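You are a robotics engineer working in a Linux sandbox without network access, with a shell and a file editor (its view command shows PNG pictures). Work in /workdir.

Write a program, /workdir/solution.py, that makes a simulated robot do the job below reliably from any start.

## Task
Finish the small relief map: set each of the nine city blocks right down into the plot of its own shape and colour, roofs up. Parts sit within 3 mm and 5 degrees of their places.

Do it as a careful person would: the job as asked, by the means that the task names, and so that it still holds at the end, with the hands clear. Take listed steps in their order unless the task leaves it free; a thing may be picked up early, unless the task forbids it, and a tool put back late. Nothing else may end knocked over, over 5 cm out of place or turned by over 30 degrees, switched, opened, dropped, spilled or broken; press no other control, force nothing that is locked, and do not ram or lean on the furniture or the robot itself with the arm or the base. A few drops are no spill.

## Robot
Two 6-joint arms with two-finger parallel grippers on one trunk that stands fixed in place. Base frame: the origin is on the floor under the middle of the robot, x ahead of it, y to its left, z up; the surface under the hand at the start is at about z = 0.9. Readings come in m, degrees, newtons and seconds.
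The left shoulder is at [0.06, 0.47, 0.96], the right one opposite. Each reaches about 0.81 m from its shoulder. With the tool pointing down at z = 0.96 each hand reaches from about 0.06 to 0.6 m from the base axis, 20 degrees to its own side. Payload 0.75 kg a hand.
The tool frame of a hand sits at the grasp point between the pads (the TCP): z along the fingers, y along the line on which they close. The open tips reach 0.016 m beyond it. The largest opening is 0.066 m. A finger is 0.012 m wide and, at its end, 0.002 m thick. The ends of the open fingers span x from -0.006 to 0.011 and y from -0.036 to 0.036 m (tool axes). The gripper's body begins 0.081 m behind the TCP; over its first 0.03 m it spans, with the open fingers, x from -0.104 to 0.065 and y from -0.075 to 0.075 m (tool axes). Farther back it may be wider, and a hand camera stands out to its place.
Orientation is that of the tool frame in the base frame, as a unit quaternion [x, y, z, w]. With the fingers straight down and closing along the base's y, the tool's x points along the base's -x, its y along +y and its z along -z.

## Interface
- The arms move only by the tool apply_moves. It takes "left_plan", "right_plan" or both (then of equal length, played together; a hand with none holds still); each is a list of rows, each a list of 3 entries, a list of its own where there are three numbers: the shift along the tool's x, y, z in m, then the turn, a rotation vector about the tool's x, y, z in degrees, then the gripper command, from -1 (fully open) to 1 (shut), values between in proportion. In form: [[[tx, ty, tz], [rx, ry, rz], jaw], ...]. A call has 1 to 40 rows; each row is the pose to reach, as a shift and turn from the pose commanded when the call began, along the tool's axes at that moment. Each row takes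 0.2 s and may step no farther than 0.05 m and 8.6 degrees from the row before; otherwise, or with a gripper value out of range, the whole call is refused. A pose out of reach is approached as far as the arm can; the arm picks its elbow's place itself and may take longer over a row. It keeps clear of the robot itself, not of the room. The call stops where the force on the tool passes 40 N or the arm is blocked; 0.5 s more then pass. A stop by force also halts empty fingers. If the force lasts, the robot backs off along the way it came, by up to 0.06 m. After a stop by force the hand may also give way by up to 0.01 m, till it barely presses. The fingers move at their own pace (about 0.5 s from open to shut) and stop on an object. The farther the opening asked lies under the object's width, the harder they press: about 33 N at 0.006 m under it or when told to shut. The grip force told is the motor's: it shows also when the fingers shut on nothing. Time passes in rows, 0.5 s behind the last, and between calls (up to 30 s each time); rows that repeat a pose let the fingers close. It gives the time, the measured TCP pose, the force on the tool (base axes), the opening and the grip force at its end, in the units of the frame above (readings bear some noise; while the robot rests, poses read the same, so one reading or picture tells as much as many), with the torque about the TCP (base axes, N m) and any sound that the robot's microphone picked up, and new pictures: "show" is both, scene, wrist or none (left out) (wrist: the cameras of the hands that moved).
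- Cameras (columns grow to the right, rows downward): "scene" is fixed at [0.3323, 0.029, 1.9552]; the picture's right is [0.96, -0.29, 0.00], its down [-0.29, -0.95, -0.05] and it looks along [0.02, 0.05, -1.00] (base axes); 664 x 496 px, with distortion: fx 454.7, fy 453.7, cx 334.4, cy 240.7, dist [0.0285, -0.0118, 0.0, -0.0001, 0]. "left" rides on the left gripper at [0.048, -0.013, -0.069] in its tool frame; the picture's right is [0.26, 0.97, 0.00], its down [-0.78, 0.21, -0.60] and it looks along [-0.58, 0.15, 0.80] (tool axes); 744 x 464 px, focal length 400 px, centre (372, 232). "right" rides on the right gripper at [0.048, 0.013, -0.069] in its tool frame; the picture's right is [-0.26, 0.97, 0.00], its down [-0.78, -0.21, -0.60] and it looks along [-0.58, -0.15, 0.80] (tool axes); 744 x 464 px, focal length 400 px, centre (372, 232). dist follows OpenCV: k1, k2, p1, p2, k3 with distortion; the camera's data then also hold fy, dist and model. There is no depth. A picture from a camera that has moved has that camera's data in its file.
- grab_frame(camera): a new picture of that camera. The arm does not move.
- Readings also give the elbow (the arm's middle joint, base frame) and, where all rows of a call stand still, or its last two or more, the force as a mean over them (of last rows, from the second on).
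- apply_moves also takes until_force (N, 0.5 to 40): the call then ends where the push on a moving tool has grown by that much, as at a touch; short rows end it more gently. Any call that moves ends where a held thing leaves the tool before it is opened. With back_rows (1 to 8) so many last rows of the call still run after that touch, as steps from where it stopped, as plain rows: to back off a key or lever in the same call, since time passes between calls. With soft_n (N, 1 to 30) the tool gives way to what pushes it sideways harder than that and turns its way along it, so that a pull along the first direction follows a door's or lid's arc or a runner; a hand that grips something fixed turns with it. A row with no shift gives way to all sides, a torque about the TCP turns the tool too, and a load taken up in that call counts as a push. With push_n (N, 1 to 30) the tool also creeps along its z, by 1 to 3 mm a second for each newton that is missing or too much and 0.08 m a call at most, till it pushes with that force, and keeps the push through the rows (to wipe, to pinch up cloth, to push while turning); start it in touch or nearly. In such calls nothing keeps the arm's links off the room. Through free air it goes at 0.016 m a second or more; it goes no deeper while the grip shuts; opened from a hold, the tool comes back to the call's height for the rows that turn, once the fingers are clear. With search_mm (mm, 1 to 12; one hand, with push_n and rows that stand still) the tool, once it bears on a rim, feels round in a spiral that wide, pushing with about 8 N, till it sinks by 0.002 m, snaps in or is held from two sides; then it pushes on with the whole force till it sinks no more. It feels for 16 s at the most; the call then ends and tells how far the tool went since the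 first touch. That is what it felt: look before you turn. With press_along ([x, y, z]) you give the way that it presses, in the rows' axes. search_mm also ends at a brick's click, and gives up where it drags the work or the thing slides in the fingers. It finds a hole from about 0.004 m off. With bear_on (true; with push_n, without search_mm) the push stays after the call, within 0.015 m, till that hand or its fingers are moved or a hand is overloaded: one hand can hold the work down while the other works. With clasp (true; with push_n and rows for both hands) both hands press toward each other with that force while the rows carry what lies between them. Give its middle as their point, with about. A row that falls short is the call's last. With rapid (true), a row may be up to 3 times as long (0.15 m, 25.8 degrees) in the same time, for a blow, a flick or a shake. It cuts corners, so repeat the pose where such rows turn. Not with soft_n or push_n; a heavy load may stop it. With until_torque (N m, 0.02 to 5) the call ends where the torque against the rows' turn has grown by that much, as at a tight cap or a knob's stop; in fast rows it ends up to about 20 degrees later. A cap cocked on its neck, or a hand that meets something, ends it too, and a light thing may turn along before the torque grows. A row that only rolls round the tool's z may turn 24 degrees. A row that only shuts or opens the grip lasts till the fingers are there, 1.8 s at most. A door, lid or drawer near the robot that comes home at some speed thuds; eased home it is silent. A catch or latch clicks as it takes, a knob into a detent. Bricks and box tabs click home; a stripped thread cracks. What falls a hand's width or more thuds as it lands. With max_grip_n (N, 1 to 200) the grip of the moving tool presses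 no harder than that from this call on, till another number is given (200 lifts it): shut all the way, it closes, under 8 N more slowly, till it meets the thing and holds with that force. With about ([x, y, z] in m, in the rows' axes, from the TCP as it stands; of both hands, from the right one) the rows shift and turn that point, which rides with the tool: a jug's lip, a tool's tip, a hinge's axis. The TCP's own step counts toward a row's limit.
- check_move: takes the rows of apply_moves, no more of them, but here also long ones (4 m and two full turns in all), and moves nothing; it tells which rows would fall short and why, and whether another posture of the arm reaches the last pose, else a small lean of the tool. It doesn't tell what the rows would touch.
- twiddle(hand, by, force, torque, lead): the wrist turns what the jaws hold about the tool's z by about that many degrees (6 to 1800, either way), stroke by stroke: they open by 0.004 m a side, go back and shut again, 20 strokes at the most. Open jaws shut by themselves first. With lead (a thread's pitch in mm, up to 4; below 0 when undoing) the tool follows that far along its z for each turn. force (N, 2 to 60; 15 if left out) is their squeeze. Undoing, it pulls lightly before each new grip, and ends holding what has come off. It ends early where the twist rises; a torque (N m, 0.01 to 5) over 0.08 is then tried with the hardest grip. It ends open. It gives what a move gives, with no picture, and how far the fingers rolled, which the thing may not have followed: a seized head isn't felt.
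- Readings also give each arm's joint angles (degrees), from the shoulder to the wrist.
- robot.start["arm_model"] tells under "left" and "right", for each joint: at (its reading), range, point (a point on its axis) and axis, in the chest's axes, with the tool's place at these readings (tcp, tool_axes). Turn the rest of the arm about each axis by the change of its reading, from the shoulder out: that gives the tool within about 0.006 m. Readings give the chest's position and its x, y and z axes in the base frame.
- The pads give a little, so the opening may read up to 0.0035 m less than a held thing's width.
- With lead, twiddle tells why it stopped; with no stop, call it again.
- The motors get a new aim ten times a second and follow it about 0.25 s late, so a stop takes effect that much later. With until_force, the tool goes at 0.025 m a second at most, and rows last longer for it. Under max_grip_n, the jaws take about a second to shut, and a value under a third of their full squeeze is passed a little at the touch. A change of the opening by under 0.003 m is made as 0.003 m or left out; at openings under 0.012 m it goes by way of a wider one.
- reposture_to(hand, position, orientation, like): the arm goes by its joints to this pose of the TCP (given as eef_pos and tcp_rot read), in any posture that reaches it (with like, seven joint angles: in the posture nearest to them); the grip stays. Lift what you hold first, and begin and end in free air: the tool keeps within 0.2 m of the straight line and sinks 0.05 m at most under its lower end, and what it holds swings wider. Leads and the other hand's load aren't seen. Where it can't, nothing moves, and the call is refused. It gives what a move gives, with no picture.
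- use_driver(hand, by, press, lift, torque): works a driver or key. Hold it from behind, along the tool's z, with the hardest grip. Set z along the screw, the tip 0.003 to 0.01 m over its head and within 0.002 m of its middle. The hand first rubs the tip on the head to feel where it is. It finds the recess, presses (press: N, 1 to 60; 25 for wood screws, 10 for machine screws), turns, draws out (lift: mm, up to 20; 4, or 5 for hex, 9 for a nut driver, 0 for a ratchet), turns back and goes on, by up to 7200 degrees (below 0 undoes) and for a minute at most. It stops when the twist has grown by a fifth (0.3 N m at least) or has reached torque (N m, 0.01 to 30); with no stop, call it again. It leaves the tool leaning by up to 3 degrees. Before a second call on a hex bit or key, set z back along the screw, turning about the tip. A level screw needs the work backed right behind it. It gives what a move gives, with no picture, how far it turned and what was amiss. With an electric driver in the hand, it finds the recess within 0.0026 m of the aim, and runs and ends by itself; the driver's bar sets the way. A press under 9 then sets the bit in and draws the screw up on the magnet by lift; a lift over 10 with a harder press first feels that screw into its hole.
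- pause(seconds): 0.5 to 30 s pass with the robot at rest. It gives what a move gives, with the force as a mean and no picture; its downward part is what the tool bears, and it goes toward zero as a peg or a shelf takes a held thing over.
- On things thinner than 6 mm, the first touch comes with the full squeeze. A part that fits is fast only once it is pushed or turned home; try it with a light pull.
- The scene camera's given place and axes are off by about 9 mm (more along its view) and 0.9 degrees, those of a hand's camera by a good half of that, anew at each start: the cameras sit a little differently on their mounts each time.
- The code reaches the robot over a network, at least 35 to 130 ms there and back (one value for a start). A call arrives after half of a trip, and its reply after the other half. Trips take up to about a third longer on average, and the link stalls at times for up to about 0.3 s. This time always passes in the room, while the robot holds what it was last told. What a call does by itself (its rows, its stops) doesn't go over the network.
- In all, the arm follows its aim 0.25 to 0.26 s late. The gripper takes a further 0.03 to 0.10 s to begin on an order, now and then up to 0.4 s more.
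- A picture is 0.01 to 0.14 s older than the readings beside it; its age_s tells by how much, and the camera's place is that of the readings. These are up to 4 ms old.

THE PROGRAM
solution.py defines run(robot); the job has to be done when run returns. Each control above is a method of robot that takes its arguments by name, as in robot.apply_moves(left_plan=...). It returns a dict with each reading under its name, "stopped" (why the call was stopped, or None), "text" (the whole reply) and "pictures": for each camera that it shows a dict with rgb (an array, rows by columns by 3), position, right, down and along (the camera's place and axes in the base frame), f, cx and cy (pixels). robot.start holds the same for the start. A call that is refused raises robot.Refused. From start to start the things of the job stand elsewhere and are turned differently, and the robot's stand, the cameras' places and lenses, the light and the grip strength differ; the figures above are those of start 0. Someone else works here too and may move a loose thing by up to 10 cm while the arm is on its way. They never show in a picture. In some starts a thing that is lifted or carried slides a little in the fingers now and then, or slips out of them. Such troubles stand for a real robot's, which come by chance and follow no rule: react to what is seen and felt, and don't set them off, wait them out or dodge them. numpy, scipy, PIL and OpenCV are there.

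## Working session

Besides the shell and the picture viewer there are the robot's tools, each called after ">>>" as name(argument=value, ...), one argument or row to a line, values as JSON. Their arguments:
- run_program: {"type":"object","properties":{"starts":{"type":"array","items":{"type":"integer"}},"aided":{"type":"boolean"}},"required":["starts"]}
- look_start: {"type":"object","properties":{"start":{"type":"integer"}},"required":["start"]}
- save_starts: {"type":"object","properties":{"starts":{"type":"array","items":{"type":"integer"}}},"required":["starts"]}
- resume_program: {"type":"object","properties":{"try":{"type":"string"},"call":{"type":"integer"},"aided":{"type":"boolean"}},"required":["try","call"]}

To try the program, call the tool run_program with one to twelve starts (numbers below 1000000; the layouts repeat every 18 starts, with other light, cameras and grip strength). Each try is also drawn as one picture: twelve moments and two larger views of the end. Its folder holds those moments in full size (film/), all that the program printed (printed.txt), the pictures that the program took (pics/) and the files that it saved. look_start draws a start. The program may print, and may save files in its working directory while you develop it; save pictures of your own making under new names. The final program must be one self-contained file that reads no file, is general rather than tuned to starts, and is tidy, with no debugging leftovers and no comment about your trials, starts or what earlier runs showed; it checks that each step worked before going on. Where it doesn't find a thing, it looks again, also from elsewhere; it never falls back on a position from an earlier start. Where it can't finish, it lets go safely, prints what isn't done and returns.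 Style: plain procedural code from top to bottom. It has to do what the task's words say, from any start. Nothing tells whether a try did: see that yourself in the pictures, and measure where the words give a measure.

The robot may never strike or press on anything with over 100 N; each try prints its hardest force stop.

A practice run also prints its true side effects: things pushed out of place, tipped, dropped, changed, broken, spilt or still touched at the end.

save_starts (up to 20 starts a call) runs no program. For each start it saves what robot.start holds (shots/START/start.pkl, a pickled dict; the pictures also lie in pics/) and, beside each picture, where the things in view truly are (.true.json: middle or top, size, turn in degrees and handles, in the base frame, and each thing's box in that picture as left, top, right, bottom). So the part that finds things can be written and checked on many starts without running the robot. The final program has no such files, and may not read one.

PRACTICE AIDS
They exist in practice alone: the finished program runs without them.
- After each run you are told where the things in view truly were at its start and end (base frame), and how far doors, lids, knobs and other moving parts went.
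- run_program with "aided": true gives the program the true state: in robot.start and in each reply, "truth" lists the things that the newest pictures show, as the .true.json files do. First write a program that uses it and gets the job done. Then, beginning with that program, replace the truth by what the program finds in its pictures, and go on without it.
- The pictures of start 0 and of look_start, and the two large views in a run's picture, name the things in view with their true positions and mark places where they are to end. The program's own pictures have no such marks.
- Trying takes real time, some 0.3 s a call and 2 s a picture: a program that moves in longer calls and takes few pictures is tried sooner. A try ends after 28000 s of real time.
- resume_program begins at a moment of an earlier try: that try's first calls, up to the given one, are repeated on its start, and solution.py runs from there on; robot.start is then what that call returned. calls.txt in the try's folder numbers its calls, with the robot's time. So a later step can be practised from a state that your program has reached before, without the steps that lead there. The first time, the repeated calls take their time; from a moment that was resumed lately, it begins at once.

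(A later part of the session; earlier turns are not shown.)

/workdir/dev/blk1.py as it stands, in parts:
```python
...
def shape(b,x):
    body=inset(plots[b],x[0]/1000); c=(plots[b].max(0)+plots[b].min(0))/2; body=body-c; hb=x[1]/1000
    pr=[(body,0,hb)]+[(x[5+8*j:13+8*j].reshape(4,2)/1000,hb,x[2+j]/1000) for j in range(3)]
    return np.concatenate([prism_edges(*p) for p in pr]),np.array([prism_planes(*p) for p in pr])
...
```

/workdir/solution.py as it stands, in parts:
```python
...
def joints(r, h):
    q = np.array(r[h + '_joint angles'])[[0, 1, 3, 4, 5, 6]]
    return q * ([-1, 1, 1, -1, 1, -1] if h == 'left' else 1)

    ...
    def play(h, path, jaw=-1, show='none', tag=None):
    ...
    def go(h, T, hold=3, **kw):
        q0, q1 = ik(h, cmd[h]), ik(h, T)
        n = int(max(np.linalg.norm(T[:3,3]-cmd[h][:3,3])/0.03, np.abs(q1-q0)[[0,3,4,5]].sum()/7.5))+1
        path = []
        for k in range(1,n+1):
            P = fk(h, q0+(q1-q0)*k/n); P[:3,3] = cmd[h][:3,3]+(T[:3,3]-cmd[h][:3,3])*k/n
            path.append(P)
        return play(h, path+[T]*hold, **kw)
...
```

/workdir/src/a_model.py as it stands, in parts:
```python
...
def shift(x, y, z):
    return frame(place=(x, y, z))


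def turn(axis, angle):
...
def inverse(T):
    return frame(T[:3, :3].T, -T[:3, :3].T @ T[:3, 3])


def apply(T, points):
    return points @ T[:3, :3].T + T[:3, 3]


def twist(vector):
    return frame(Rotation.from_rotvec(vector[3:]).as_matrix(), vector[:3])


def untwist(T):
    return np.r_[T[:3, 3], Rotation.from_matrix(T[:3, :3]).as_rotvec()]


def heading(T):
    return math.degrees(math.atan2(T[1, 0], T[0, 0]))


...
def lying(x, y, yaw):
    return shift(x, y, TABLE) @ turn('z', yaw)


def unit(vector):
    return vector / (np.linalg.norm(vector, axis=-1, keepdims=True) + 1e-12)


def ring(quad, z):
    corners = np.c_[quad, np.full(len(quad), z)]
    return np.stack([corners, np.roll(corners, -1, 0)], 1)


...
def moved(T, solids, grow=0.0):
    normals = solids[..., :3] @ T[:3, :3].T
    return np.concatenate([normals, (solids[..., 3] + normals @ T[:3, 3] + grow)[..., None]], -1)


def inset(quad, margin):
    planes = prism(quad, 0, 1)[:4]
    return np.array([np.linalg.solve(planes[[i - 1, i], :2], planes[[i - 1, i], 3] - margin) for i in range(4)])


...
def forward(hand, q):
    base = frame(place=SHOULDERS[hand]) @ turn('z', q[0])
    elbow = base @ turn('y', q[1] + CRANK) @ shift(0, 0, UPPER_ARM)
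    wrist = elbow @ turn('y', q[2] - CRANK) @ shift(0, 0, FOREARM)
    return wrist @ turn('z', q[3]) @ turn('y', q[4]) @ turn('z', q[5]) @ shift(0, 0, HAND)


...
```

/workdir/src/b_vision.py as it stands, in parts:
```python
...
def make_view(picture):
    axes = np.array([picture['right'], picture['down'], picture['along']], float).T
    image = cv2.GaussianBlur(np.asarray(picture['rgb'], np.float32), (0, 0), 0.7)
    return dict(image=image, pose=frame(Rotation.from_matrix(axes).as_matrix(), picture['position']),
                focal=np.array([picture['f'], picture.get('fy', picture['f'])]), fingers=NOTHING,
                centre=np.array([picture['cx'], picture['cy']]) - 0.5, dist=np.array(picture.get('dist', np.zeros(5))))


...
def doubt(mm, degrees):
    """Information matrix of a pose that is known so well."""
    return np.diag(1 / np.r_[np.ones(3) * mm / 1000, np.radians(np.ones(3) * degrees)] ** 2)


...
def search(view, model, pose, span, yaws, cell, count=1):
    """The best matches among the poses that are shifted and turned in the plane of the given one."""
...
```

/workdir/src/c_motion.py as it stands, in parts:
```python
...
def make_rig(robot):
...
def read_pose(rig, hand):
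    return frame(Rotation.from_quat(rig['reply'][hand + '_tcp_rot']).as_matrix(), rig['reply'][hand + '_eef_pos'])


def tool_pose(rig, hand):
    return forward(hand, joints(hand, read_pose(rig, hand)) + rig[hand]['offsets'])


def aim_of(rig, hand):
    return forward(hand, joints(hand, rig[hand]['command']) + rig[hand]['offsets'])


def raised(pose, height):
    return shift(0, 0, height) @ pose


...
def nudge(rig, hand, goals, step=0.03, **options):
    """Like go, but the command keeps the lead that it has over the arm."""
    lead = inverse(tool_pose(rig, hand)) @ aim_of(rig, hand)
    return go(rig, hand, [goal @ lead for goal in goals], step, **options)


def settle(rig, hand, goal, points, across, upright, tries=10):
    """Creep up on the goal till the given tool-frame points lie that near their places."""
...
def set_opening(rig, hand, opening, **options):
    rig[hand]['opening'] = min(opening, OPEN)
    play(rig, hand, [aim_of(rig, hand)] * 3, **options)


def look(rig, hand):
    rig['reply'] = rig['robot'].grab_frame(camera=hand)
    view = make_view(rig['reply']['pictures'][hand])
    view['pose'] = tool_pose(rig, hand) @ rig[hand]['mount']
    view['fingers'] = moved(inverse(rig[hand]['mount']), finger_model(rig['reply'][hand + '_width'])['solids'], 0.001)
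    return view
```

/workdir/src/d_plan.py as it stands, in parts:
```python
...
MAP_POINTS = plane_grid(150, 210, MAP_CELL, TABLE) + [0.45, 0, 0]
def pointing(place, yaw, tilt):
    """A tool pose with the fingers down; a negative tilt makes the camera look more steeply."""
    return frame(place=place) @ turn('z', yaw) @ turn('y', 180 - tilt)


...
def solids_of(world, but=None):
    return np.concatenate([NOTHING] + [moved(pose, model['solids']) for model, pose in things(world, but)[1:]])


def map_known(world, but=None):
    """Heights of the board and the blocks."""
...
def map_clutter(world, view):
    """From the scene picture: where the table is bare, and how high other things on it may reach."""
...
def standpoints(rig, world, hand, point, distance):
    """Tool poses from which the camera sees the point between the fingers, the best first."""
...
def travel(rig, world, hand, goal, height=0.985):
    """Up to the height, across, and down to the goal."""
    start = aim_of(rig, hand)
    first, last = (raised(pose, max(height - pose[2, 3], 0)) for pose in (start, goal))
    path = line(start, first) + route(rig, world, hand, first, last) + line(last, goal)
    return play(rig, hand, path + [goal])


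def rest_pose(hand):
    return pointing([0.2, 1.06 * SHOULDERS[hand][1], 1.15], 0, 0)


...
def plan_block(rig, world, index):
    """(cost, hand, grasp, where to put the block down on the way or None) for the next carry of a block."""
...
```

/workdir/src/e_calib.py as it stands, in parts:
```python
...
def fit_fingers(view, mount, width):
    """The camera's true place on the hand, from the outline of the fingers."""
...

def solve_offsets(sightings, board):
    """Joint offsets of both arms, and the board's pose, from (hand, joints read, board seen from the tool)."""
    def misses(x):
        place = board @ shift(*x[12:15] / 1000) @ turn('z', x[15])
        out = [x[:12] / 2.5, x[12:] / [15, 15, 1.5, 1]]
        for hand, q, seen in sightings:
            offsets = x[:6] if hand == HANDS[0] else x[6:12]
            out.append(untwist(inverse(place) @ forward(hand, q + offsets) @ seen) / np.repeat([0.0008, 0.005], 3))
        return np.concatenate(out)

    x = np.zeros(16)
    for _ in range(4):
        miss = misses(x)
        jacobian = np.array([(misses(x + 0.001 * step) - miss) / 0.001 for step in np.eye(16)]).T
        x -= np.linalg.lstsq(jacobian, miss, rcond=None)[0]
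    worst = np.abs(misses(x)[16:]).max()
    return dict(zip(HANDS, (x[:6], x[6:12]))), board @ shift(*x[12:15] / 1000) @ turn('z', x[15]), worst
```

View /workdir/dev/m.png

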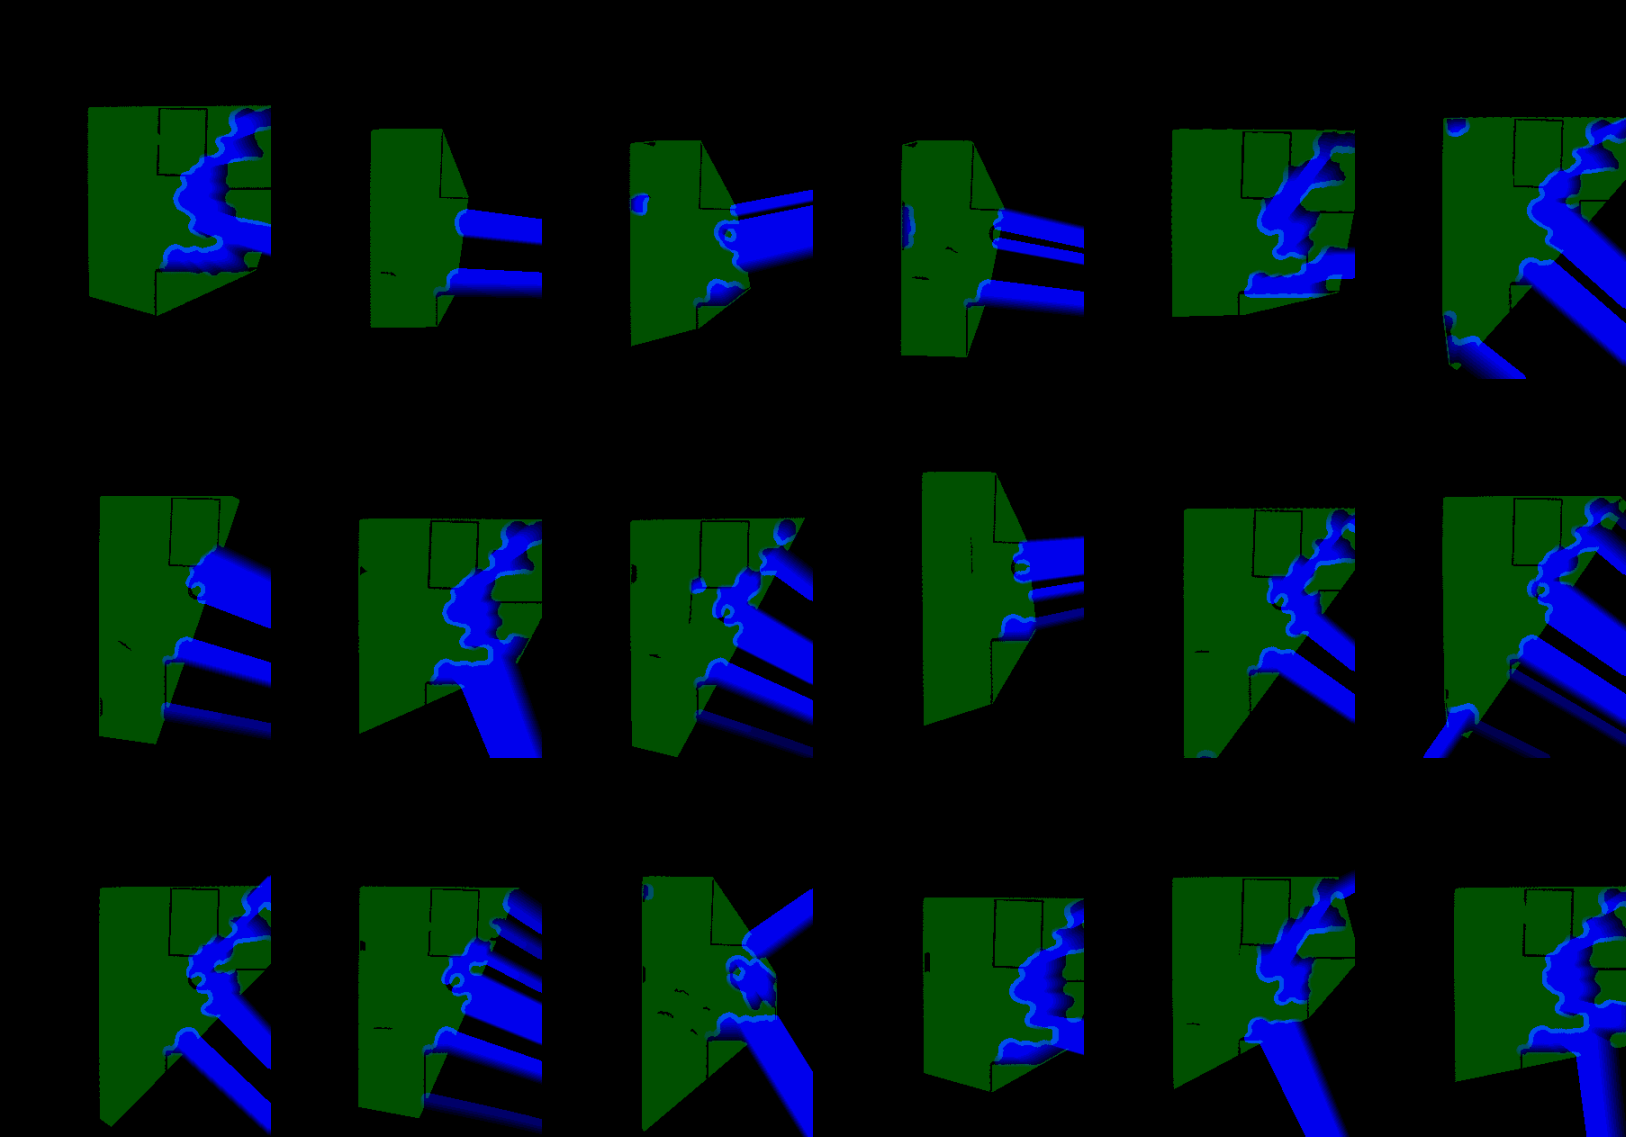

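```bash
cd /workdir
python - <<'E'
s=open('src/e_calib.py').read()
s=s[:s.index('def solve_offsets')]+'''def about_tips(angles):
    return shift(*FINGERTIP) @ twist(np.r_[0, 0, 0, np.radians(angles)]) @ shift(*-FINGERTIP)


def solve_offsets(sightings, board):
    """From (hand, joints read, board seen from the tool): for each arm six joint offsets and three
    angles of its camera; the board's pose; and the worst miss that remains, in standard deviations."""
    def place(x):
        return board @ shift(*x[18:21] / 1000) @ turn('z', x[21])

    def misses(x):
        out = [x / ([2.5] * 6 + [0.5] * 3 + [2.5] * 6 + [0.5] * 3 + [15, 15, 1.5, 1])]
        for hand, q, seen in sightings:
            own = x[9 * HANDS.index(hand):][:9]
            found = forward(hand, q + own[:6]) @ about_tips(own[6:]) @ seen
            out.append(untwist(inverse(place(x)) @ found) / np.repeat([0.0008, 0.004], 3))
        return np.concatenate(out)

    x = np.zeros(22)
    for _ in range(4):
        miss = misses(x)
        jacobian = np.array([(misses(x + 0.001 * step) - miss) / 0.001 for step in np.eye(22)]).T
        x -= np.linalg.lstsq(jacobian, miss, rcond=None)[0]
    return dict(zip(HANDS, (x[:9], x[9:18]))), place(x), np.abs(misses(x)[22:]).max()


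def calibrate(rig, world):
    """Each hand looks at the board from several sides. Returns whether the views agree."""
    sightings = []
    for hand in HANDS:
        arm, used, mounts, seen = rig[hand], [], [], []
        middle = world['board'][:3, 3] + 0.04 * unit(SHOULDERS[hand] - world['board'][:3, 3])
        for distance in (0.3, 0.2, 0.26, 0.2, 0.24):
            def merit(entry):
                q = joints(hand, entry[1])
                return entry[0] - min([np.linalg.norm((q - other) * [1, 1, 1, 1, 1, 0.5]) for other in used], default=0) / 20
            choices = standpoints(rig, world, hand, middle, distance)
            if not choices:
                continue
            pose = min(choices, key=merit)[1]
            used.append(joints(hand, pose))
            travel(rig, world, hand, pose)
            view = look(rig, hand)
            mounts.append(fit_fingers(view, arm['mount'], rig['reply'][hand + '_width']))
            _, start = search(view, BOARD, world['board'], 0.07, range(-12, 13, 2), 0.002)[0]
            board, support = fit(view, BOARD, start, doubt(20, 6), 0.01)
            if support > 0.75:
                seen.append((joints(hand, read_pose(rig, hand)), inverse(view['pose']) @ board))
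        park(rig, world, hand)
        mount, support = max(mounts, key=lambda entry: entry[1], default=(None, 0))
        if support < 0.6 or len(seen) < 2:
            return False
        arm['mount'] = mount
        sightings += [(hand, q, mount @ board) for q, board in seen]
    found, board, worst = solve_offsets(sightings, world['board'])
    note('calibration', found, worst, len(sightings))
    if worst > 5:
        return False
    for hand in HANDS:
        rig[hand].update(offsets=found[hand][:6], mount=about_tips(found[hand][6:]) @ rig[hand]['mount'])
    world['board'] = board
    return True
'''
open('src/e_calib.py','w').write(s)
s=open('src/d_plan.py').read()
s=s.replace('''def rest_pose(hand):
    return pointing([0.2, 1.06 * SHOULDERS[hand][1], 1.15], 0, 0)
''','''def park(rig, world, hand):
    travel(rig, world, hand, pointing([0.2, 1.06 * SHOULDERS[hand][1], 1.15], 0, 0))
''')
open('src/d_plan.py','w').write(s)
E
cat > dev/build.py <<'E'
import sys,glob
parts=sorted(glob.glob('/workdir/src/[a-y]_*.py'))+['/workdir/src/z_%s.py'%n for n in sys.argv[1:]]
s=''.join(open(p).read() for p in parts)
open('/workdir/solution.py','w').write(s); compile(s,'solution.py','exec'); print(s.count('\n'),'lines')
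E
cat > src/z_dev.py <<'E'


import pickle
np.set_printoptions(precision=2, suppress=True, linewidth=200)
LOG = []
def note(*a):
    print('[%d]' % len(LOG), *a, flush=True)
def dd(A, B):
    v = untwist(inverse(A) @ B); return np.r_[v[:3] * 1000, np.degrees(v[3:])]
class Recorder:
    def __init__(self, robot):
        self.robot, self.start, self.Refused = robot, robot.start, robot.Refused
    def __getattr__(self, name):
        def call(**kw):
            r = getattr(self.robot, name)(**kw)
            LOG.append((name, kw, {**r, 'pictures': {k: {a: b for a, b in p.items() if a != 'rgb'} for k, p in r.get('pictures', {}).items()}}))
            if r['stopped'] or 'out of reach' in r['text']:
                print('   !!', len(LOG), r['stopped'], [l for l in r['text'].split('\n') if not l.startswith(('left', 'right', 'chest', 'time_s', 'truth'))][:3])
            return r
        return call
def run(robot):
    try:
        main(Recorder(robot))
    finally:
        pickle.dump(dict(start=robot.start, log=LOG), open('log.pkl', 'wb'))
E
cat > src/z_exp1.py <<'E'


SZ={('g',70):0,('p',82):1,('o',70):2,('p',59):3,('o',84):4,('g',71):5,('o',58):6,('g',82):7,('p',73):8}
def truth_poses(things):
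    out={}
    for t in things:
        if 'board' in t['name']: out['board']=lying(*t['centre'][:2],t['yaw'])
        if 'block' in t['name'] and 'size' in t and (t['name'][0],round(t['size'][0]*1000)) in SZ:
            b=SZ[t['name'][0],round(t['size'][0]*1000)]; q=BLOCKS[b]['quad']
            out[b]=lying(*t['centre'][:2],t['yaw'])@shift(*(-(q.max(0)+q.min(0))/2),0)
    return out

def see_block(view, world, index, pose, span=0.012):
    _, start = search(view, BLOCKS[index], pose, span, range(-12, 13, 3), 0.001)[0]
    return fit(view, BLOCKS[index], start, doubt([3, 3, 2], [1, 1, 4]), 0.003, solids_of(world, index))

def see_both(rig, world, hand, index, held, tag):
    view = look(rig, hand); tool = tool_pose(rig, hand); block = BLOCKS[index]
    pose, s1 = fit(view, block, tool @ held, doubt(3, 5), 0.003, moved(world['board'], BOARD['solids'], -0.0007))
    board, s2 = fit(view, BOARD, world['board'], doubt(3, 1.5), 0.004, np.concatenate([solids_of(world, index), moved(pose, block['solids'])]))
    note(tag, 'sup %.2f %.2f' % (s1, s2), 'slip', dd(tool @ held, pose), 'board', dd(world['board'], board), 'rel', dd(board @ block['seat'], pose), 'F', rig['reply'][hand + '_ft_force'], rig['reply'][hand + '_width'])
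    world['board'] = board
    return inverse(tool) @ pose

def corner_way(block, corner, tilt, back):
    quad = block['quad']; c = quad[corner]; a, b = quad[corner - 1], quad[(corner + 1) % 4]
    axis = unit(b - a); up = np.array([-axis[1], axis[0]]); up *= np.sign(up @ -c)
    lean_ = shift(*c, 0) @ twist(np.r_[0, 0, 0, np.radians(tilt) * np.cross([*up, 0], [0, 0, 1])]) @ shift(*-c, 0)
    inward = inset(quad, 0.001)[corner] - c
    return lambda gap, z: shift(*inward * gap * 1000, z) @ lean_

def main(robot):
    rig = make_rig(robot)
    world = dict(board=lying(0.45, 0, 0), loose={}, seated=set(), known=np.zeros(MAP_POINTS.shape[:2]), clutter=np.zeros(MAP_POINTS.shape[:2]))
    for hand in HANDS: park(rig, world, hand)
    r = robot.grab_frame(camera='scene'); view = make_view(r['pictures']['scene']); tr = truth_poses(r['truth']); tb = tr.pop('board')
    T, s = fit(view, BOARD, search(view, BOARD, lying(0.48, 0, 0), (0.3, 0.5), range(0, 360, 3), 0.003)[0][1], doubt([5, 5, 3], [.3, .3, 3]), 0.005)
    world['board'] = T = lying(*T[:2, 3], heading(T)); world['loose'] = tr
    map_clutter(world, view); map_known(world)
    note('cal', calibrate(rig, world), dd(tb, world['board']))
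    view['pose'] = world['board'] @ inverse(T) @ view['pose']; map_clutter(world, view)
    last = None
    for k in range(6):
        plans = {b: plan_block(rig, world, b) for b in world['loose']}
        plans = {b: p for b, p in plans.items() if p[1] and p[3] is None}
        if not plans: break
        index = min(plans, key=lambda b: plans[b][0]); cost, hand, grasp, _ = plans[index]; block = BLOCKS[index]
        note('=== block', index, hand, grasp['tilt'], cost)
        if last and last != hand: park(rig, world, last)
        last = hand; map_known(world, index)
        rig[hand]['opening'] = OPEN
        travel(rig, world, hand, world['loose'][index] @ grasp['pose'] @ shift(0, 0, -0.05))
        pose, s = see_block(look(rig, hand), world, index, world['loose'][index]); note('seen %.2f' % s, dd(world['loose'][index], pose))
        if s < 0.6: del world['loose'][index]; continue
        goal = pose @ grasp['pose']; rig[hand]['opening'] = min(grasp['width'] + 0.016, OPEN)
        go(rig, hand, [goal @ shift(0, 0, -0.025)]); note(' above', dd(goal @ shift(0, 0, -0.025), tool_pose(rig, hand)))
        nudge(rig, hand, [goal], 0.015); note(' down', dd(goal, tool_pose(rig, hand)))
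        note(' settle', settle(rig, hand, goal, FINGERTIP[None], 0.002, 0.001), dd(goal, tool_pose(rig, hand)))
        p2, s = fit(look(rig, hand), block, pose, doubt(3, 3)); note('at grasp %.2f' % s, dd(pose, p2))
        force = (200, 15, 200, 8, 15, 8)[k]
        set_opening(rig, hand, 0, max_grip_n=force); set_opening(rig, hand, 0)
        note('grip', force, rig['reply'][hand + '_width'], grasp['width'], rig['reply'][hand + '_finger_force'])
        held = inverse(tool_pose(rig, hand)) @ p2
        go(rig, hand, [raised(goal, 0.035)])
        p3, s = fit(look(rig, hand), block, tool_pose(rig, hand) @ held, doubt(4, 6), 0.005); note('lifted %.2f' % s, dd(tool_pose(rig, hand) @ held, p3), 'vs plan', dd(inverse(grasp['pose']), inverse(tool_pose(rig, hand)) @ p3))
        held = inverse(tool_pose(rig, hand)) @ p3; del world['loose'][index]
        seat = lambda: world['board'] @ block['seat']
        under = lambda: apply(held, ring(block['quad'], 0)[:, 0])
        depth = STREET - FLOOR
        travel(rig, world, hand, raised(seat(), 0.04) @ inverse(held))
        held = see_both(rig, world, hand, index, held, 'hover')
        if k % 2 == 0:
            goal = raised(seat(), depth + 0.004) @ inverse(held)
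            go(rig, hand, [raised(goal, 0.008)]); nudge(rig, hand, [goal], 0.01)
            note(' settle', settle(rig, hand, goal, under(), 0.001, 0.002), dd(goal, tool_pose(rig, hand)))
            held = see_both(rig, world, hand, index, held, 'low')
            down = (tool_pose(rig, hand)[:3, :3].T @ [0, 0, -1]).tolist()
            play(rig, hand, [aim_of(rig, hand)] * 3, push_n=8, search_mm=4, press_along=down)
            note([l for l in rig['reply']['text'].split('\n') if not l.startswith(('left', 'right', 'chest', 'truth'))][:4])
            rig[hand]['command'] = read_pose(rig, hand)
            held = see_both(rig, world, hand, index, held, 'searched')
        else:
            quad = block['quad']; heights = [abs(np.cross(np.r_[unit(quad[(c + 1) % 4] - quad[c - 1]), 0], np.r_[quad[c] - quad[c - 1], 0])[2]) for c in range(4)]
            corner = int(np.argmax(heights)); way = corner_way(block, corner, 8, 0)
            at = lambda gap, z: seat() @ way(gap, z) @ inverse(held)
            goal = at(0.002, depth + 0.003)
            go(rig, hand, [raised(goal, 0.008)]); nudge(rig, hand, [goal], 0.01)
            note(' settle', corner, heights[corner], settle(rig, hand, goal, under(), 0.001, 0.002), dd(goal, tool_pose(rig, hand)))
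            held = see_both(rig, world, hand, index, held, 'low')
            goal = at(0.002, depth - 0.003); nudge(rig, hand, [goal], 0.005)
            note(' settle', settle(rig, hand, goal, under(), 0.0015, 0.001, 3), dd(goal, tool_pose(rig, hand)))
            held = see_both(rig, world, hand, index, held, 'dipped')
            goal = at(-0.0015, depth - 0.003); nudge(rig, hand, [goal], 0.005)
            note(' settle', settle(rig, hand, goal, under(), 0.0012, 0.001, 3), dd(goal, tool_pose(rig, hand)))
            held = see_both(rig, world, hand, index, held, 'cornered')
            goal = raised(seat(), 0.001) @ inverse(held); nudge(rig, hand, [goal], 0.005)
            held = see_both(rig, world, hand, index, held, 'levelled')
        pose = tool_pose(rig, hand) @ held
        set_opening(rig, hand, grasp['width'] + 0.005)
        go(rig, hand, [raised(tool_pose(rig, hand), 0.04)])
        held = see_both(rig, world, hand, index, inverse(tool_pose(rig, hand)) @ pose, 'released')
        world['seated'].add(index)
    park(rig, world, last)
E
python dev/build.py dev exp1
```

```text
892 lines
```

>>> run_program(
  starts=[0,7],
  aided=true,
)

```text
start 0: the program crashed; ended at 10 s after 5 calls; force stops 0; side effects: none; picture: runs/006_start0/film.png
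truly, at the start (base frame, m): small map board middle [0.404, 0.025, 0.909], turned -92.0 degrees; orange city block middle [0.437, -0.279, 0.912], turned 114.0 degrees; grey city block middle [0.497, 0.231, 0.913], turned 135.0 degrees; pink city block middle [0.34, -0.189, 0.912], turned -170.0 degrees; pink city block middle [0.304, 0.298, 0.912], turned 26.0 degrees; orange city block middle [0.34, -0.281, 0.912], turned -7.0 degrees; grey city block middle [0.441, 0.313, 0.913], turned 177.0 degrees; grey city block middle [0.444, -0.387, 0.912], turned 23.0 degrees; pink city block middle [0.356, 0.192, 0.913], turned 22.0 degrees; orange city block middle [0.512, -0.174, 0.912], turned 9.0 degrees; yellow paint dish middle [0.631, -0.312, 0.918], turned 70.0 degrees
truly, at the end (base frame, m): small map board middle [0.404, 0.025, 0.909], turned -92.0 degrees; orange city block middle [0.437, -0.279, 0.912], turned 114.0 degrees; grey city block middle [0.497, 0.231, 0.913], turned 135.0 degrees; pink city block middle [0.34, -0.189, 0.912], turned -170.0 degrees; pink city block middle [0.304, 0.298, 0.912], turned 26.0 degrees; orange city block middle [0.34, -0.281, 0.912], turned -7.0 degrees; grey city block middle [0.444, -0.387, 0.912], turned 23.0 degrees; pink city block middle [0.356, 0.192, 0.913], turned 22.0 degrees; orange city block middle [0.512, -0.174, 0.912], turned 9.0 degrees; water glass middle [0.674, -0.045, 0.98], turned -90.0 degrees; test sheet middle [0.66, 0.21, 0.9], its own corners [[0.56, 0.362, 0.9], [0.55, 0.065, 0.9], [0.76, 0.058, 0.9], [0.77, 0.355, 0.902]], 100% lying open; brush pot middle [0.757, 0.068, 0.963], turned -90.0 degrees; bottle cap middle [0.756, -0.053, 1.026], turned -120.0 degrees; medium bottle middle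 [0.756, -0.053, 0.968], turned -120.0 degrees; bottle cap middle [0.762, -0.121, 0.988], turned -70.0 degrees; bottle cap middle [0.8, -0.088, 1.026], turned -82.0 degrees
Traceback (most recent call last):
  File "solution.py", line 787, in run
    main(Recorder(robot))
    ~~~~^^^^^^^^^^^^^^^^^
  File "solution.py", line 829, in main
    note('cal', calibrate(rig, world), dd(tb, world['board']))
                ~~~~~~~~~^^^^^^^^^^^^
  File "solution.py", line 745, in calibrate
    view = look(rig, hand)
  File "solution.py", line 480, in look
    view['pose'] = tool_pose(rig, hand) @ rig[hand]['mount']
                   ~~~~~~~~~^^^^^^^^^^^
  File "solution.py", line 399, in tool_pose
    return forward(hand, joints(hand, read_pose(rig, hand)) + rig[hand]['offsets'])
                                      ~~~~~~~~~^^^^^^^^^^^
  File "solution.py", line 395, in read_pose
    return frame(Rotation.from_quat(rig['reply'][hand + '_tcp_rot']).as_matrix(), rig['reply'][hand + '_eef_pos'])
                                    ~~~~~~~~~~~~^^^^^^^^^^^^^^^^^^^
KeyError: 'left_tcp_rot'

start 7: the program crashed; ended at 17 s after 5 calls; force stops 0; side effects: none; picture: runs/006_start7/film.png
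truly, at the start (base frame, m): small map board middle [0.368, -0.145, 0.909], turned -86.0 degrees; orange city block middle [0.575, -0.35, 0.912], turned 118.0 degrees; grey city block middle [0.456, 0.08, 0.913], turned -40.0 degrees; pink city block middle [0.331, -0.319, 0.912], turned -155.0 degrees; pink city block middle [0.339, 0.147, 0.912], turned -64.0 degrees; orange city block middle [0.32, -0.425, 0.912], turned 4.0 degrees; grey city block middle [0.465, 0.177, 0.913], turned 171.0 degrees; grey city block middle [0.418, -0.456, 0.912], turned 59.0 degrees; pink city block middle [0.305, 0.03, 0.913], turned 168.0 degrees; orange city block middle [0.541, -0.259, 0.912], turned -18.0 degrees; test sheet middle [0.66, 0.06, 0.9], its own corners [[0.56, 0.212, 0.9], [0.55, -0.085, 0.9], [0.76, -0.092, 0.9], [0.77, 0.204, 0.902]], 100% lying open; water glass middle [0.674, -0.195, 0.98], turned -90.0 degrees
truly, at the end (base frame, m): small map board middle [0.368, -0.145, 0.909], turned -86.0 degrees; orange city block middle [0.575, -0.35, 0.912], turned 118.0 degrees; grey city block middle [0.456, 0.08, 0.913], turned -40.0 degrees; pink city block middle [0.331, -0.319, 0.912], turned -155.0 degrees; pink city block middle [0.339, 0.147, 0.912], turned -64.0 degrees; orange city block middle [0.32, -0.425, 0.912], turned 4.0 degrees; grey city block middle [0.465, 0.177, 0.913], turned 171.0 degrees; grey city block middle [0.418, -0.456, 0.912], turned 59.0 degrees; pink city block middle [0.305, 0.03, 0.913], turned 168.0 degrees; orange city block middle [0.541, -0.259, 0.912], turned -18.0 degrees; water glass middle [0.674, -0.195, 0.98], turned -90.0 degrees; test sheet middle [0.66, 0.06, 0.9], its own corners [[0.56, 0.212, 0.9],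 [0.55, -0.085, 0.9], [0.76, -0.092, 0.9], [0.77, 0.204, 0.902]], 100% lying open
Traceback (most recent call last):
  File "solution.py", line 787, in run
    main(Recorder(robot))
    ~~~~^^^^^^^^^^^^^^^^^
  File "solution.py", line 829, in main
    note('cal', calibrate(rig, world), dd(tb, world['board']))
                ~~~~~~~~~^^^^^^^^^^^^
  File "solution.py", line 745, in calibrate
    view = look(rig, hand)
  File "solution.py", line 480, in look
    view['pose'] = tool_pose(rig, hand) @ rig[hand]['mount']
                   ~~~~~~~~~^^^^^^^^^^^
  File "solution.py", line 399, in tool_pose
    return forward(hand, joints(hand, read_pose(rig, hand)) + rig[hand]['offsets'])
                                      ~~~~~~~~~^^^^^^^^^^^
  File "solution.py", line 395, in read_pose
    return frame(Rotation.from_quat(rig['reply'][hand + '_tcp_rot']).as_matrix(), rig['reply'][hand + '_eef_pos'])
                                    ~~~~~~~~~~~~^^^^^^^^^^^^^^^^^^^
KeyError: 'left_tcp_rot'
```

```bash
cd /workdir; python - <<'E'
s=open('src/c_motion.py').read()
s=s.replace("    rig['reply'] = rig['robot'].grab_frame(camera=hand)\n","    play(rig, hand, [aim_of(rig, hand)], show='wrist')\n")
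open('src/c_motion.py','w').write(s)
s=open('src/z_dev.py').read()
s=s.replace("print('[%d]' % len(LOG), *a, flush=True)","print('[%d]' % len(LOG), *a, file=open('notes.txt', 'a'))")
s=s.replace("if r['stopped'] or 'out of reach' in r['text']:\n                print('   !!', len(LOG), ","if r.get('stopped') or 'out of reach' in r['text']:\n                note('   !!', ")
open('src/z_dev.py','w').write(s)
E
python dev/build.py dev exp1
```

```text
892 lines
```

>>> run_program(
  starts=[7],
  aided=true,
)

```text
start 7: the program ran to its end; ended at 370 s after 195 calls; force stops 0; side effects: none; picture: runs/007_start7/film.png
truly, at the start (base frame, m): small map board middle [0.368, -0.145, 0.909], turned -86.0 degrees; orange city block middle [0.575, -0.35, 0.912], turned 118.0 degrees; grey city block middle [0.456, 0.08, 0.913], turned -40.0 degrees; pink city block middle [0.331, -0.319, 0.912], turned -155.0 degrees; pink city block middle [0.339, 0.147, 0.912], turned -64.0 degrees; orange city block middle [0.32, -0.425, 0.912], turned 4.0 degrees; grey city block middle [0.465, 0.177, 0.913], turned 171.0 degrees; grey city block middle [0.418, -0.456, 0.912], turned 59.0 degrees; pink city block middle [0.305, 0.03, 0.913], turned 168.0 degrees; orange city block middle [0.541, -0.259, 0.912], turned -18.0 degrees; test sheet middle [0.66, 0.06, 0.9], its own corners [[0.56, 0.212, 0.9], [0.55, -0.085, 0.9], [0.76, -0.092, 0.9], [0.77, 0.204, 0.902]], 100% lying open; water glass middle [0.674, -0.195, 0.98], turned -90.0 degrees
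truly, at the end (base frame, m): small map board middle [0.367, -0.144, 0.909], turned -84.0 degrees; orange city block middle [0.305, -0.084, 0.924], turned -85.0 degrees; grey city block middle [0.456, 0.08, 0.913], turned -40.0 degrees; pink city block middle [0.325, -0.208, 0.924], turned -83.0 degrees; pink city block middle [0.339, 0.147, 0.912], turned -64.0 degrees; orange city block middle [0.367, -0.136, 0.928], turned -85.0 degrees; grey city block middle [0.465, 0.177, 0.913], turned 171.0 degrees; grey city block middle [0.417, -0.079, 0.924], turned -84.0 degrees; pink city block middle [0.424, -0.131, 0.931], turned -81.0 degrees; orange city block middle [0.426, -0.196, 0.927], turned -83.0 degrees
```

```bash
cd /workdir; cat runs/007_start7/notes.txt | cut -c1-260
```

```text
[6]    !! None []
[18]    !! None []
[20]    !! None []
[26] calibration {'left': array([-1.58,  0.23, -0.59,  2.05, -2.96,  2.18,  0.81,  0.08,  0.09]), 'right': array([ 1.09,  0.4 , -0.3 , -4.1 ,  0.25, -3.76, -0.26,  0.11, -0.17])} 0.7382952422711307 7
[26] cal True [ 3.98  1.15  0.58  0.    0.   -0.1 ]
[26] === block 6 right -10 0.0128
[28] seen 0.96 [-5.06  2.   -1.16  0.04  0.27 -0.21]
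[29]  above [-1.32 -1.24 -2.05  0.15 -0.78  0.53]
[30]  down [-0.34  0.42  0.31 -0.04 -0.05 -0.01]
[30]  settle True [-0.34  0.42  0.31 -0.04 -0.05 -0.01]
[31] at grasp 0.90 [ 0.42 -0.02 -0.25  0.39 -0.25  0.02]
[33] grip 200 0.0357 0.03619984826637748 32.6
[35] lifted 0.89 [-0.44  0.2   0.13 -0.31 -0.09  0.49] vs plan [ 0.29 -0.02  1.4   0.14 -0.48  0.31]
[37] hover sup 0.88 1.00 slip [ 0.09 -0.1  -0.26  0.1   0.33 -0.22] board [ 0.48  0.08  0.16  0.14 -0.04  0.07] rel [ 0.64  4.28 36.75 -0.02 -0.16 -0.75] F [5.1, 6.4, 2.2] 0.0357
[39]  settle True [-0.71 -0.65  0.19 -0.14  0.21  0.06]
[40] low sup 0.87 0.99 slip [-0.1   0.38  0.27  0.85  0.1   0.19] board [-0.11 -0.37  0.21  0.17 -0.11  0.02] rel [ 0.69  0.08 10.56  0.71  0.35  0.09] F [1.0, 0.4, 3.8] 0.0357
[41] ['time_s: 132.3', 'the right tool went since the first touch: [-0.0037, -0.0034, 0.0003]']
[42] searched sup 0.89 0.98 slip [ 0.33 -0.28 -0.19 -0.71 -0.41 -0.09] board [ 1.2  -2.42  0.06 -0.03  0.02  1.41] rel [0.22 0.   0.41 1.12 1.72 0.69] F [8.0, 14.0, 10.6] 0.0356
[45] released sup 0.43 1.00 slip [ 0.28  0.45  2.24  0.82 -0.6  -0.09] board [ 2.5  -2.19  0.06 -0.07  0.05  1.17] rel [-3.11  4.22  2.75  2.03  1.05 -0.6 ] F [-1.2, -0.5, -5.8] 0.0416
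[45] === block 8 right -10 0.0128
[47] seen 0.99 [ 1.35  4.55  0.39 -0.18 -0.21  0.28]
[48]  above [ 3.23 -4.11  3.92  0.82  1.51  0.36]
[49]  down [ 3.03 -2.35 -1.47  0.25  0.18  0.27]
[56]  settle True [-0.54  0.77  0.33 -0.03  0.09 -0.37]
[57] at grasp 0.98 [-0.11 -0.02  0.05 -0.22 -0.09  0.06]
[59] grip 15 0.0506 0.05107464195264426 12.7
[61] lifted 0.94 [-0.01 -0.4  -0.55  0.17 -4.14 -0.21] vs plan [ 0.81  0.04 -0.6  -0.15 -4.34 -0.18]
[63] hover sup 0.90 0.86 slip [-0.03 -0.04 -0.03  0.14 -0.03  0.  ] board [-0.56  0.05 -0.31 -0.29  0.17  0.13] rel [10.41 -4.57 34.66 -0.86 -2.04 -0.75] F [-1.7, -2.4, 0.5] 0.0506
[67]  settle 3 0.0470426712948764 True [ 0.37 -0.51 -1.65  0.17  0.07 -0.13]
[68] low sup 0.91 0.99 slip [ 0.01  0.   -0.   -0.01 -0.01 -0.01] board [-0.02 -0.35 -0.29 -0.06 -0.1  -0.01] rel [ 2.63 -0.3  17.57 -5.35 -5.71  0.16] F [-3.2, -3.9, 0.4] 0.0506
[70]  settle True [-0.54 -0.86 -0.2   0.23 -0.21 -0.08]
[71] dipped sup 0.92 0.98 slip [0.   0.01 0.   0.02 0.   0.01] board [-0.01  0.25  0.1   0.02  0.05 -0.06] rel [ 1.94 -0.73  9.66 -5.34 -5.57  0.17] F [1.1, -0.3, 3.0] 0.0506
[75]  settle False [-0.49 -0.7   0.54 -0.09 -0.04 -0.05]
[76] cornered sup 0.92 0.80 slip [ 0.09 -0.07  0.03 -0.12 -0.11  0.04] board [-1.3   2.16  0.54  0.46  0.53 -0.24] rel [-1.79  0.64  9.63 -6.15 -6.45  0.32] F [-0.2, -2.3, -0.1] 0.0506
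[78] levelled sup 0.89 0.75 slip [-0.1   0.08 -0.04  0.09  0.27  0.01] board [-0.7   1.54  0.46 -0.23  0.17 -0.21] rel [-2.16 -0.18  2.99  0.68  0.34  0.16] F [7.4, 8.3, 0.7] 0.0506
[81] released sup 0.73 0.74 slip [-0.05 -0.83 -2.45 -1.11  2.13  0.1 ] board [ 1.18 -1.09  0.71 -0.35 -0.09 -0.39] rel [-3.13  0.66 -0.27 -0.08  2.56  0.67] F [-1.1, 0.5, -5.8] 0.0556
[81] === block 4 right -10 0.0128
[83] seen 0.98 [ 0.46 -5.31 -0.1   0.3   0.35 -0.46]
[84]  above [ 4.22 -5.92  0.44  1.45  1.11  0.2 ]
[85]  down [ 0.44 -0.73 -1.69 -0.12 -0.23  0.39]
[86]  settle True [-0.   -0.84  0.27 -0.1   0.14 -0.09]
[87] at grasp 0.96 [ 0.2   0.31  0.34  0.51 -0.06  0.08]
[89] grip 200 0.0461 0.04657224800707276 32.9
[91] lifted 0.92 [ 0.4  -1.44  0.07  0.25 -0.05  0.2 ] vs plan [ 0.58  0.08  0.86  0.65 -0.14  0.21]
[93] hover sup 0.49 0.97 slip [-0.34  0.04 -1.87  1.33 -0.72 -0.28] board [-2.06  0.27 -2.05  0.2  -0.67  0.01] rel [14.2  -4.62 28.91 -0.36 -1.85 -0.  ] F [-2.6, -2.2, 0.4] 0.0449
[98]  settle True [ 0.37  0.28  1.52  0.03  0.07 -0.03]
[99] low sup 0.48 0.96 slip [-0.17  0.01  0.04  0.01  0.05  0.03] board [-0.08 -0.01  0.11  0.07  0.04  0.14] rel [-0.74  0.4   9.22 -0.01  0.01 -0.01] F [-3.5, -2.7, -1.2] 0.0449
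[100] ['time_s: 222.0', 'the right tool went since the first touch: [-0.002, 0.0023, -0.0007]']
[101] searched sup 0.62 0.99 slip [-2.98  0.24  1.13  0.59  1.24 -0.19] board [-0.35  0.58 -0.44 -0.06  0.05  0.08] rel [-9.54  1.93  5.95  1.    2.35  2.58] F [-8.0, -4.7, 13.7] 0.0449
[104] released sup 0.62 0.95 slip [ 1.29 -0.59 -2.33 -0.39  2.32 -2.99] board [-0.04 -0.45  0.43  0.02 -0.02 -0.05] rel [-8.33  2.02  3.34  0.57  4.79 -0.33] F [-0.5, -0.3, -5.8] 0.0519
[104] === block 0 right -10 0.0128
[106] seen 0.99 [-4.21 -2.42 -0.9   0.03 -0.    0.04]
[107]  above [-5.41 -4.5   7.85  0.1  -0.36 -0.6 ]
[108]  down [-2.43 -0.08 -0.79  0.09 -0.27 -0.46]
[109]  settle True [-0.6   0.9   0.4  -0.22  0.22  0.03]
[110] at grasp 0.93 [ 0.16 -0.07  0.01  0.49  0.33  0.02]
[112] grip 8 0.0369 0.03651315197271714 5.6
[114] lifted 0.92 [-0.47  1.33  0.23  0.15 -0.15  0.25] vs plan [ 0.23 -0.    1.48  0.48 -0.18  0.69]
[116] hover sup 0.83 0.98 slip [ 0.06 -0.01 -0.   -0.04  0.21 -0.1 ] board [ 0.62  0.06  0.05  0.12 -0.08  0.16] rel [ 2.81  3.25 28.85 -0.52 -0.45  0.6 ] F [-6.1, -6.6, -0.4] 0.0369
[120]  settle 2 0.047928651615144854 True [-0.21  0.07 -0.16  0.1   0.11 -0.16]
[121] low sup 0.82 0.87 slip [-0.06  0.08  0.11  0.2  -0.02  0.1 ] board [-0.18 -0.02 -0.1  -0.21  0.02 -0.14] rel [-3.54 -1.86 15.71 -5.51  5.52  0.4 ] F [12.9, 10.8, -0.2] 0.0369
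[125]  settle False [ 0.61 -1.07 -2.86 -0.14  0.31 -0.03]
[126] dipped sup 0.82 0.84 slip [-0.01  0.02 -0.01  0.06  0.04  0.01] board [-0.05 -0.07 -0.07  0.08  0.03  0.07] rel [-3.56 -2.17 12.13 -5.72  5.75 -0.09] F [-4.1, -2.5, 1.4] 0.0369
[130]  settle False [ 1.2  -0.72 -0.28  0.08  0.16 -0.5 ]
[131] cornered sup 0.81 0.84 slip [ 0.49  0.1  -0.3   0.44 -1.92 -0.  ] board [-0.07  0.22 -0.15  0.04  0.15 -0.12] rel [ 2.26  0.94  9.29 -5.42  3.56  0.68] F [0.0, 2.8, 3.8] 0.0369
[133] levelled sup 0.78 0.96 slip [ 0.98 -0.21  1.95 -1.75 -3.92 -0.18] board [ 0.06 -0.14  0.28 -0.26 -0.31  0.12] rel [ 1.05  1.14  3.83 -1.51 -3.16  0.04] F [6.9, 6.4, 8.8] 0.0369
[136] released sup 0.64 0.99 slip [ 1.15 -1.23 -1.82  0.3  -1.65  0.05] board [-0.05 -0.21 -0.21  0.14  0.18 -0.1 ] rel [ 2.15  0.03  2.17 -1.42 -4.9   0.24] F [-7.5, -5.7, -3.1] 0.0419
[136] === block 2 right -10 0.0128
[138] seen 0.93 [ 2.3  -4.79 -0.67 -0.01 -0.11  0.28]
[139]  above [ 2.47 -5.04  9.47 -0.25 -0.19 -0.35]
[140]  down [-2.53  0.92  5.55 -0.32 -0.35 -0.53]
[143]  settle True [ 1.47  0.66  0.37 -0.31  0.25  0.36]
[144] at grasp 0.82 [-0.22  0.11  0.04 -0.29  0.1   0.09]
[146] grip 15 0.048 0.04846865008087385 12.7
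[148] lifted 0.80 [ 0.12  0.08  0.61  0.23  0.01 -0.11] vs plan [-2.57 -0.07 -1.64 -0.29  0.64  0.26]
[150] hover sup 0.83 0.96 slip [-0.02 -0.   -0.08 -0.23  0.04  0.01] board [-0.38  0.45  0.09 -0.04 -0.03 -0.01] rel [ 1.84  6.67 21.81 -0.79 -1.12  0.67] F [12.1, 8.6, -0.4] 0.048
[158]  settle True [ 0.51  0.27 -0.78  0.33  0.08 -0.24]
[159] low sup 0.86 0.97 slip [-0.16  0.08  0.02  0.13  0.49  0.01] board [-0.16 -0.03  0.37 -0.16  0.12  0.05] rel [ 0.37 -0.14 11.68  0.49  0.37  0.25] F [1.3, 0.4, -2.8] 0.048
[160] ['time_s: 319.7', 'the right tool went since the first touch: [-0.0004, 0.0003, -0.0058]']
[161] searched sup 0.86 0.94 slip [ 0.29  1.26  3.48  6.25  0.23 -0.29] board [-0.28  0.24 -0.36  0.09  0.01  0.08] rel [-2.45  4.64  4.    8.21 -0.23 -0.36] F [-12.0, -14.6, 13.3] 0.0488
[164] released sup 0.75 0.93 slip [0.31 0.32 0.31 2.12 0.3  0.29] board [ 0.2  -0.27  0.44 -0.15 -0.07  0.01] rel [-2.5   5.25  4.5  10.48  0.11  0.01] F [-2.2, -3.5, -4.3] 0.0537
[164] === block 1 right -10 0.07144511795752032
[166] seen 0.94 [-1.76  3.75  1.21 -0.27 -0.08  0.42]
[167]  above [-15.56 -10.45  12.89  -0.12  -0.21  -0.86]
[168]  down [ 4.55  0.39  0.21 -0.01 -0.39  0.62]
[170]  settle True [ 1.27  0.67  1.02 -0.24  0.1  -0.11]
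[171] at grasp 0.22 [-0.49 -0.95  0.29 -0.84 -1.87 -0.02]
[173] grip 8 0.0438 0.04311807207747626 7.1
[175] lifted 0.42 [ 1.15 -1.69 -4.2  -3.6  -3.18  3.88] vs plan [ 1.   -4.87  0.8  -5.13 -4.76  3.69]
[177] hover sup 0.48 0.75 slip [ 0.68 -0.66 -1.27 -0.39 -0.33 -0.02] board [ 0.09  0.66  0.3   0.25  0.17 -0.13] rel [-12.99  -6.16  19.07  -1.98  -0.42   1.58] F [9.8, 7.6, 0.5] 0.0438
[180]  settle 1 0.05138509952630854 True [-0.74 -0.54  0.69  0.28  0.15 -0.2 ]
[181] low sup 0.32 0.53 slip [ 0.64 -1.08 -2.01 -0.83  0.74  1.89] board [ 1.05 -0.41 -0.47 -0.16 -0.28  0.1 ] rel [-3.07  0.92 12.71  5.86  5.51  2.16] F [9.2, 8.5, 0.3] 0.0436
[185]  settle False [ 0.88 -1.14 -1.28  0.26  0.3   0.01]
[186] dipped sup 0.31 0.51 slip [ 0.4  -0.05  0.01 -0.61 -0.15 -0.38] board [ 0.39 -0.15 -0.1  -0.2  -0.07 -0.13] rel [-3.89  0.48 10.77  5.99  4.76 -0.12] F [4.3, 4.3, -0.8] 0.0436
[188]  settle True [-0.53 -0.67  0.3  -0.01 -0.03 -0.18]
[189] cornered sup 0.44 0.75 slip [ 0.16 -1.73 -0.42 -3.87  1.75 -1.94] board [-1.22 -0.07 -0.06 -0.62 -0.5  -0.06] rel [ 4.67 -4.46  8.5   3.34  6.78 -1.44] F [8.8, 7.6, -1.3] 0.0436
[191] levelled sup 0.41 0.54 slip [-0.08 -0.43  0.15 -0.12 -0.06 -0.08] board [0.05 0.12 1.03 0.16 0.55 0.24] rel [ 2.61  0.73  6.33  0.34 -0.69 -0.29] F [-7.7, -7.5, -1.8] 0.0436
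[194] released sup 0.35 0.86 slip [-0.98 -0.33 -0.94 -2.46 -0.81  2.31] board [-0.16  0.35 -0.42  1.2   0.3  -0.14] rel [ 1.47  0.43  5.04 -3.33 -1.76  2.06] F [-5.0, -4.8, -4.0] 0.0486
```

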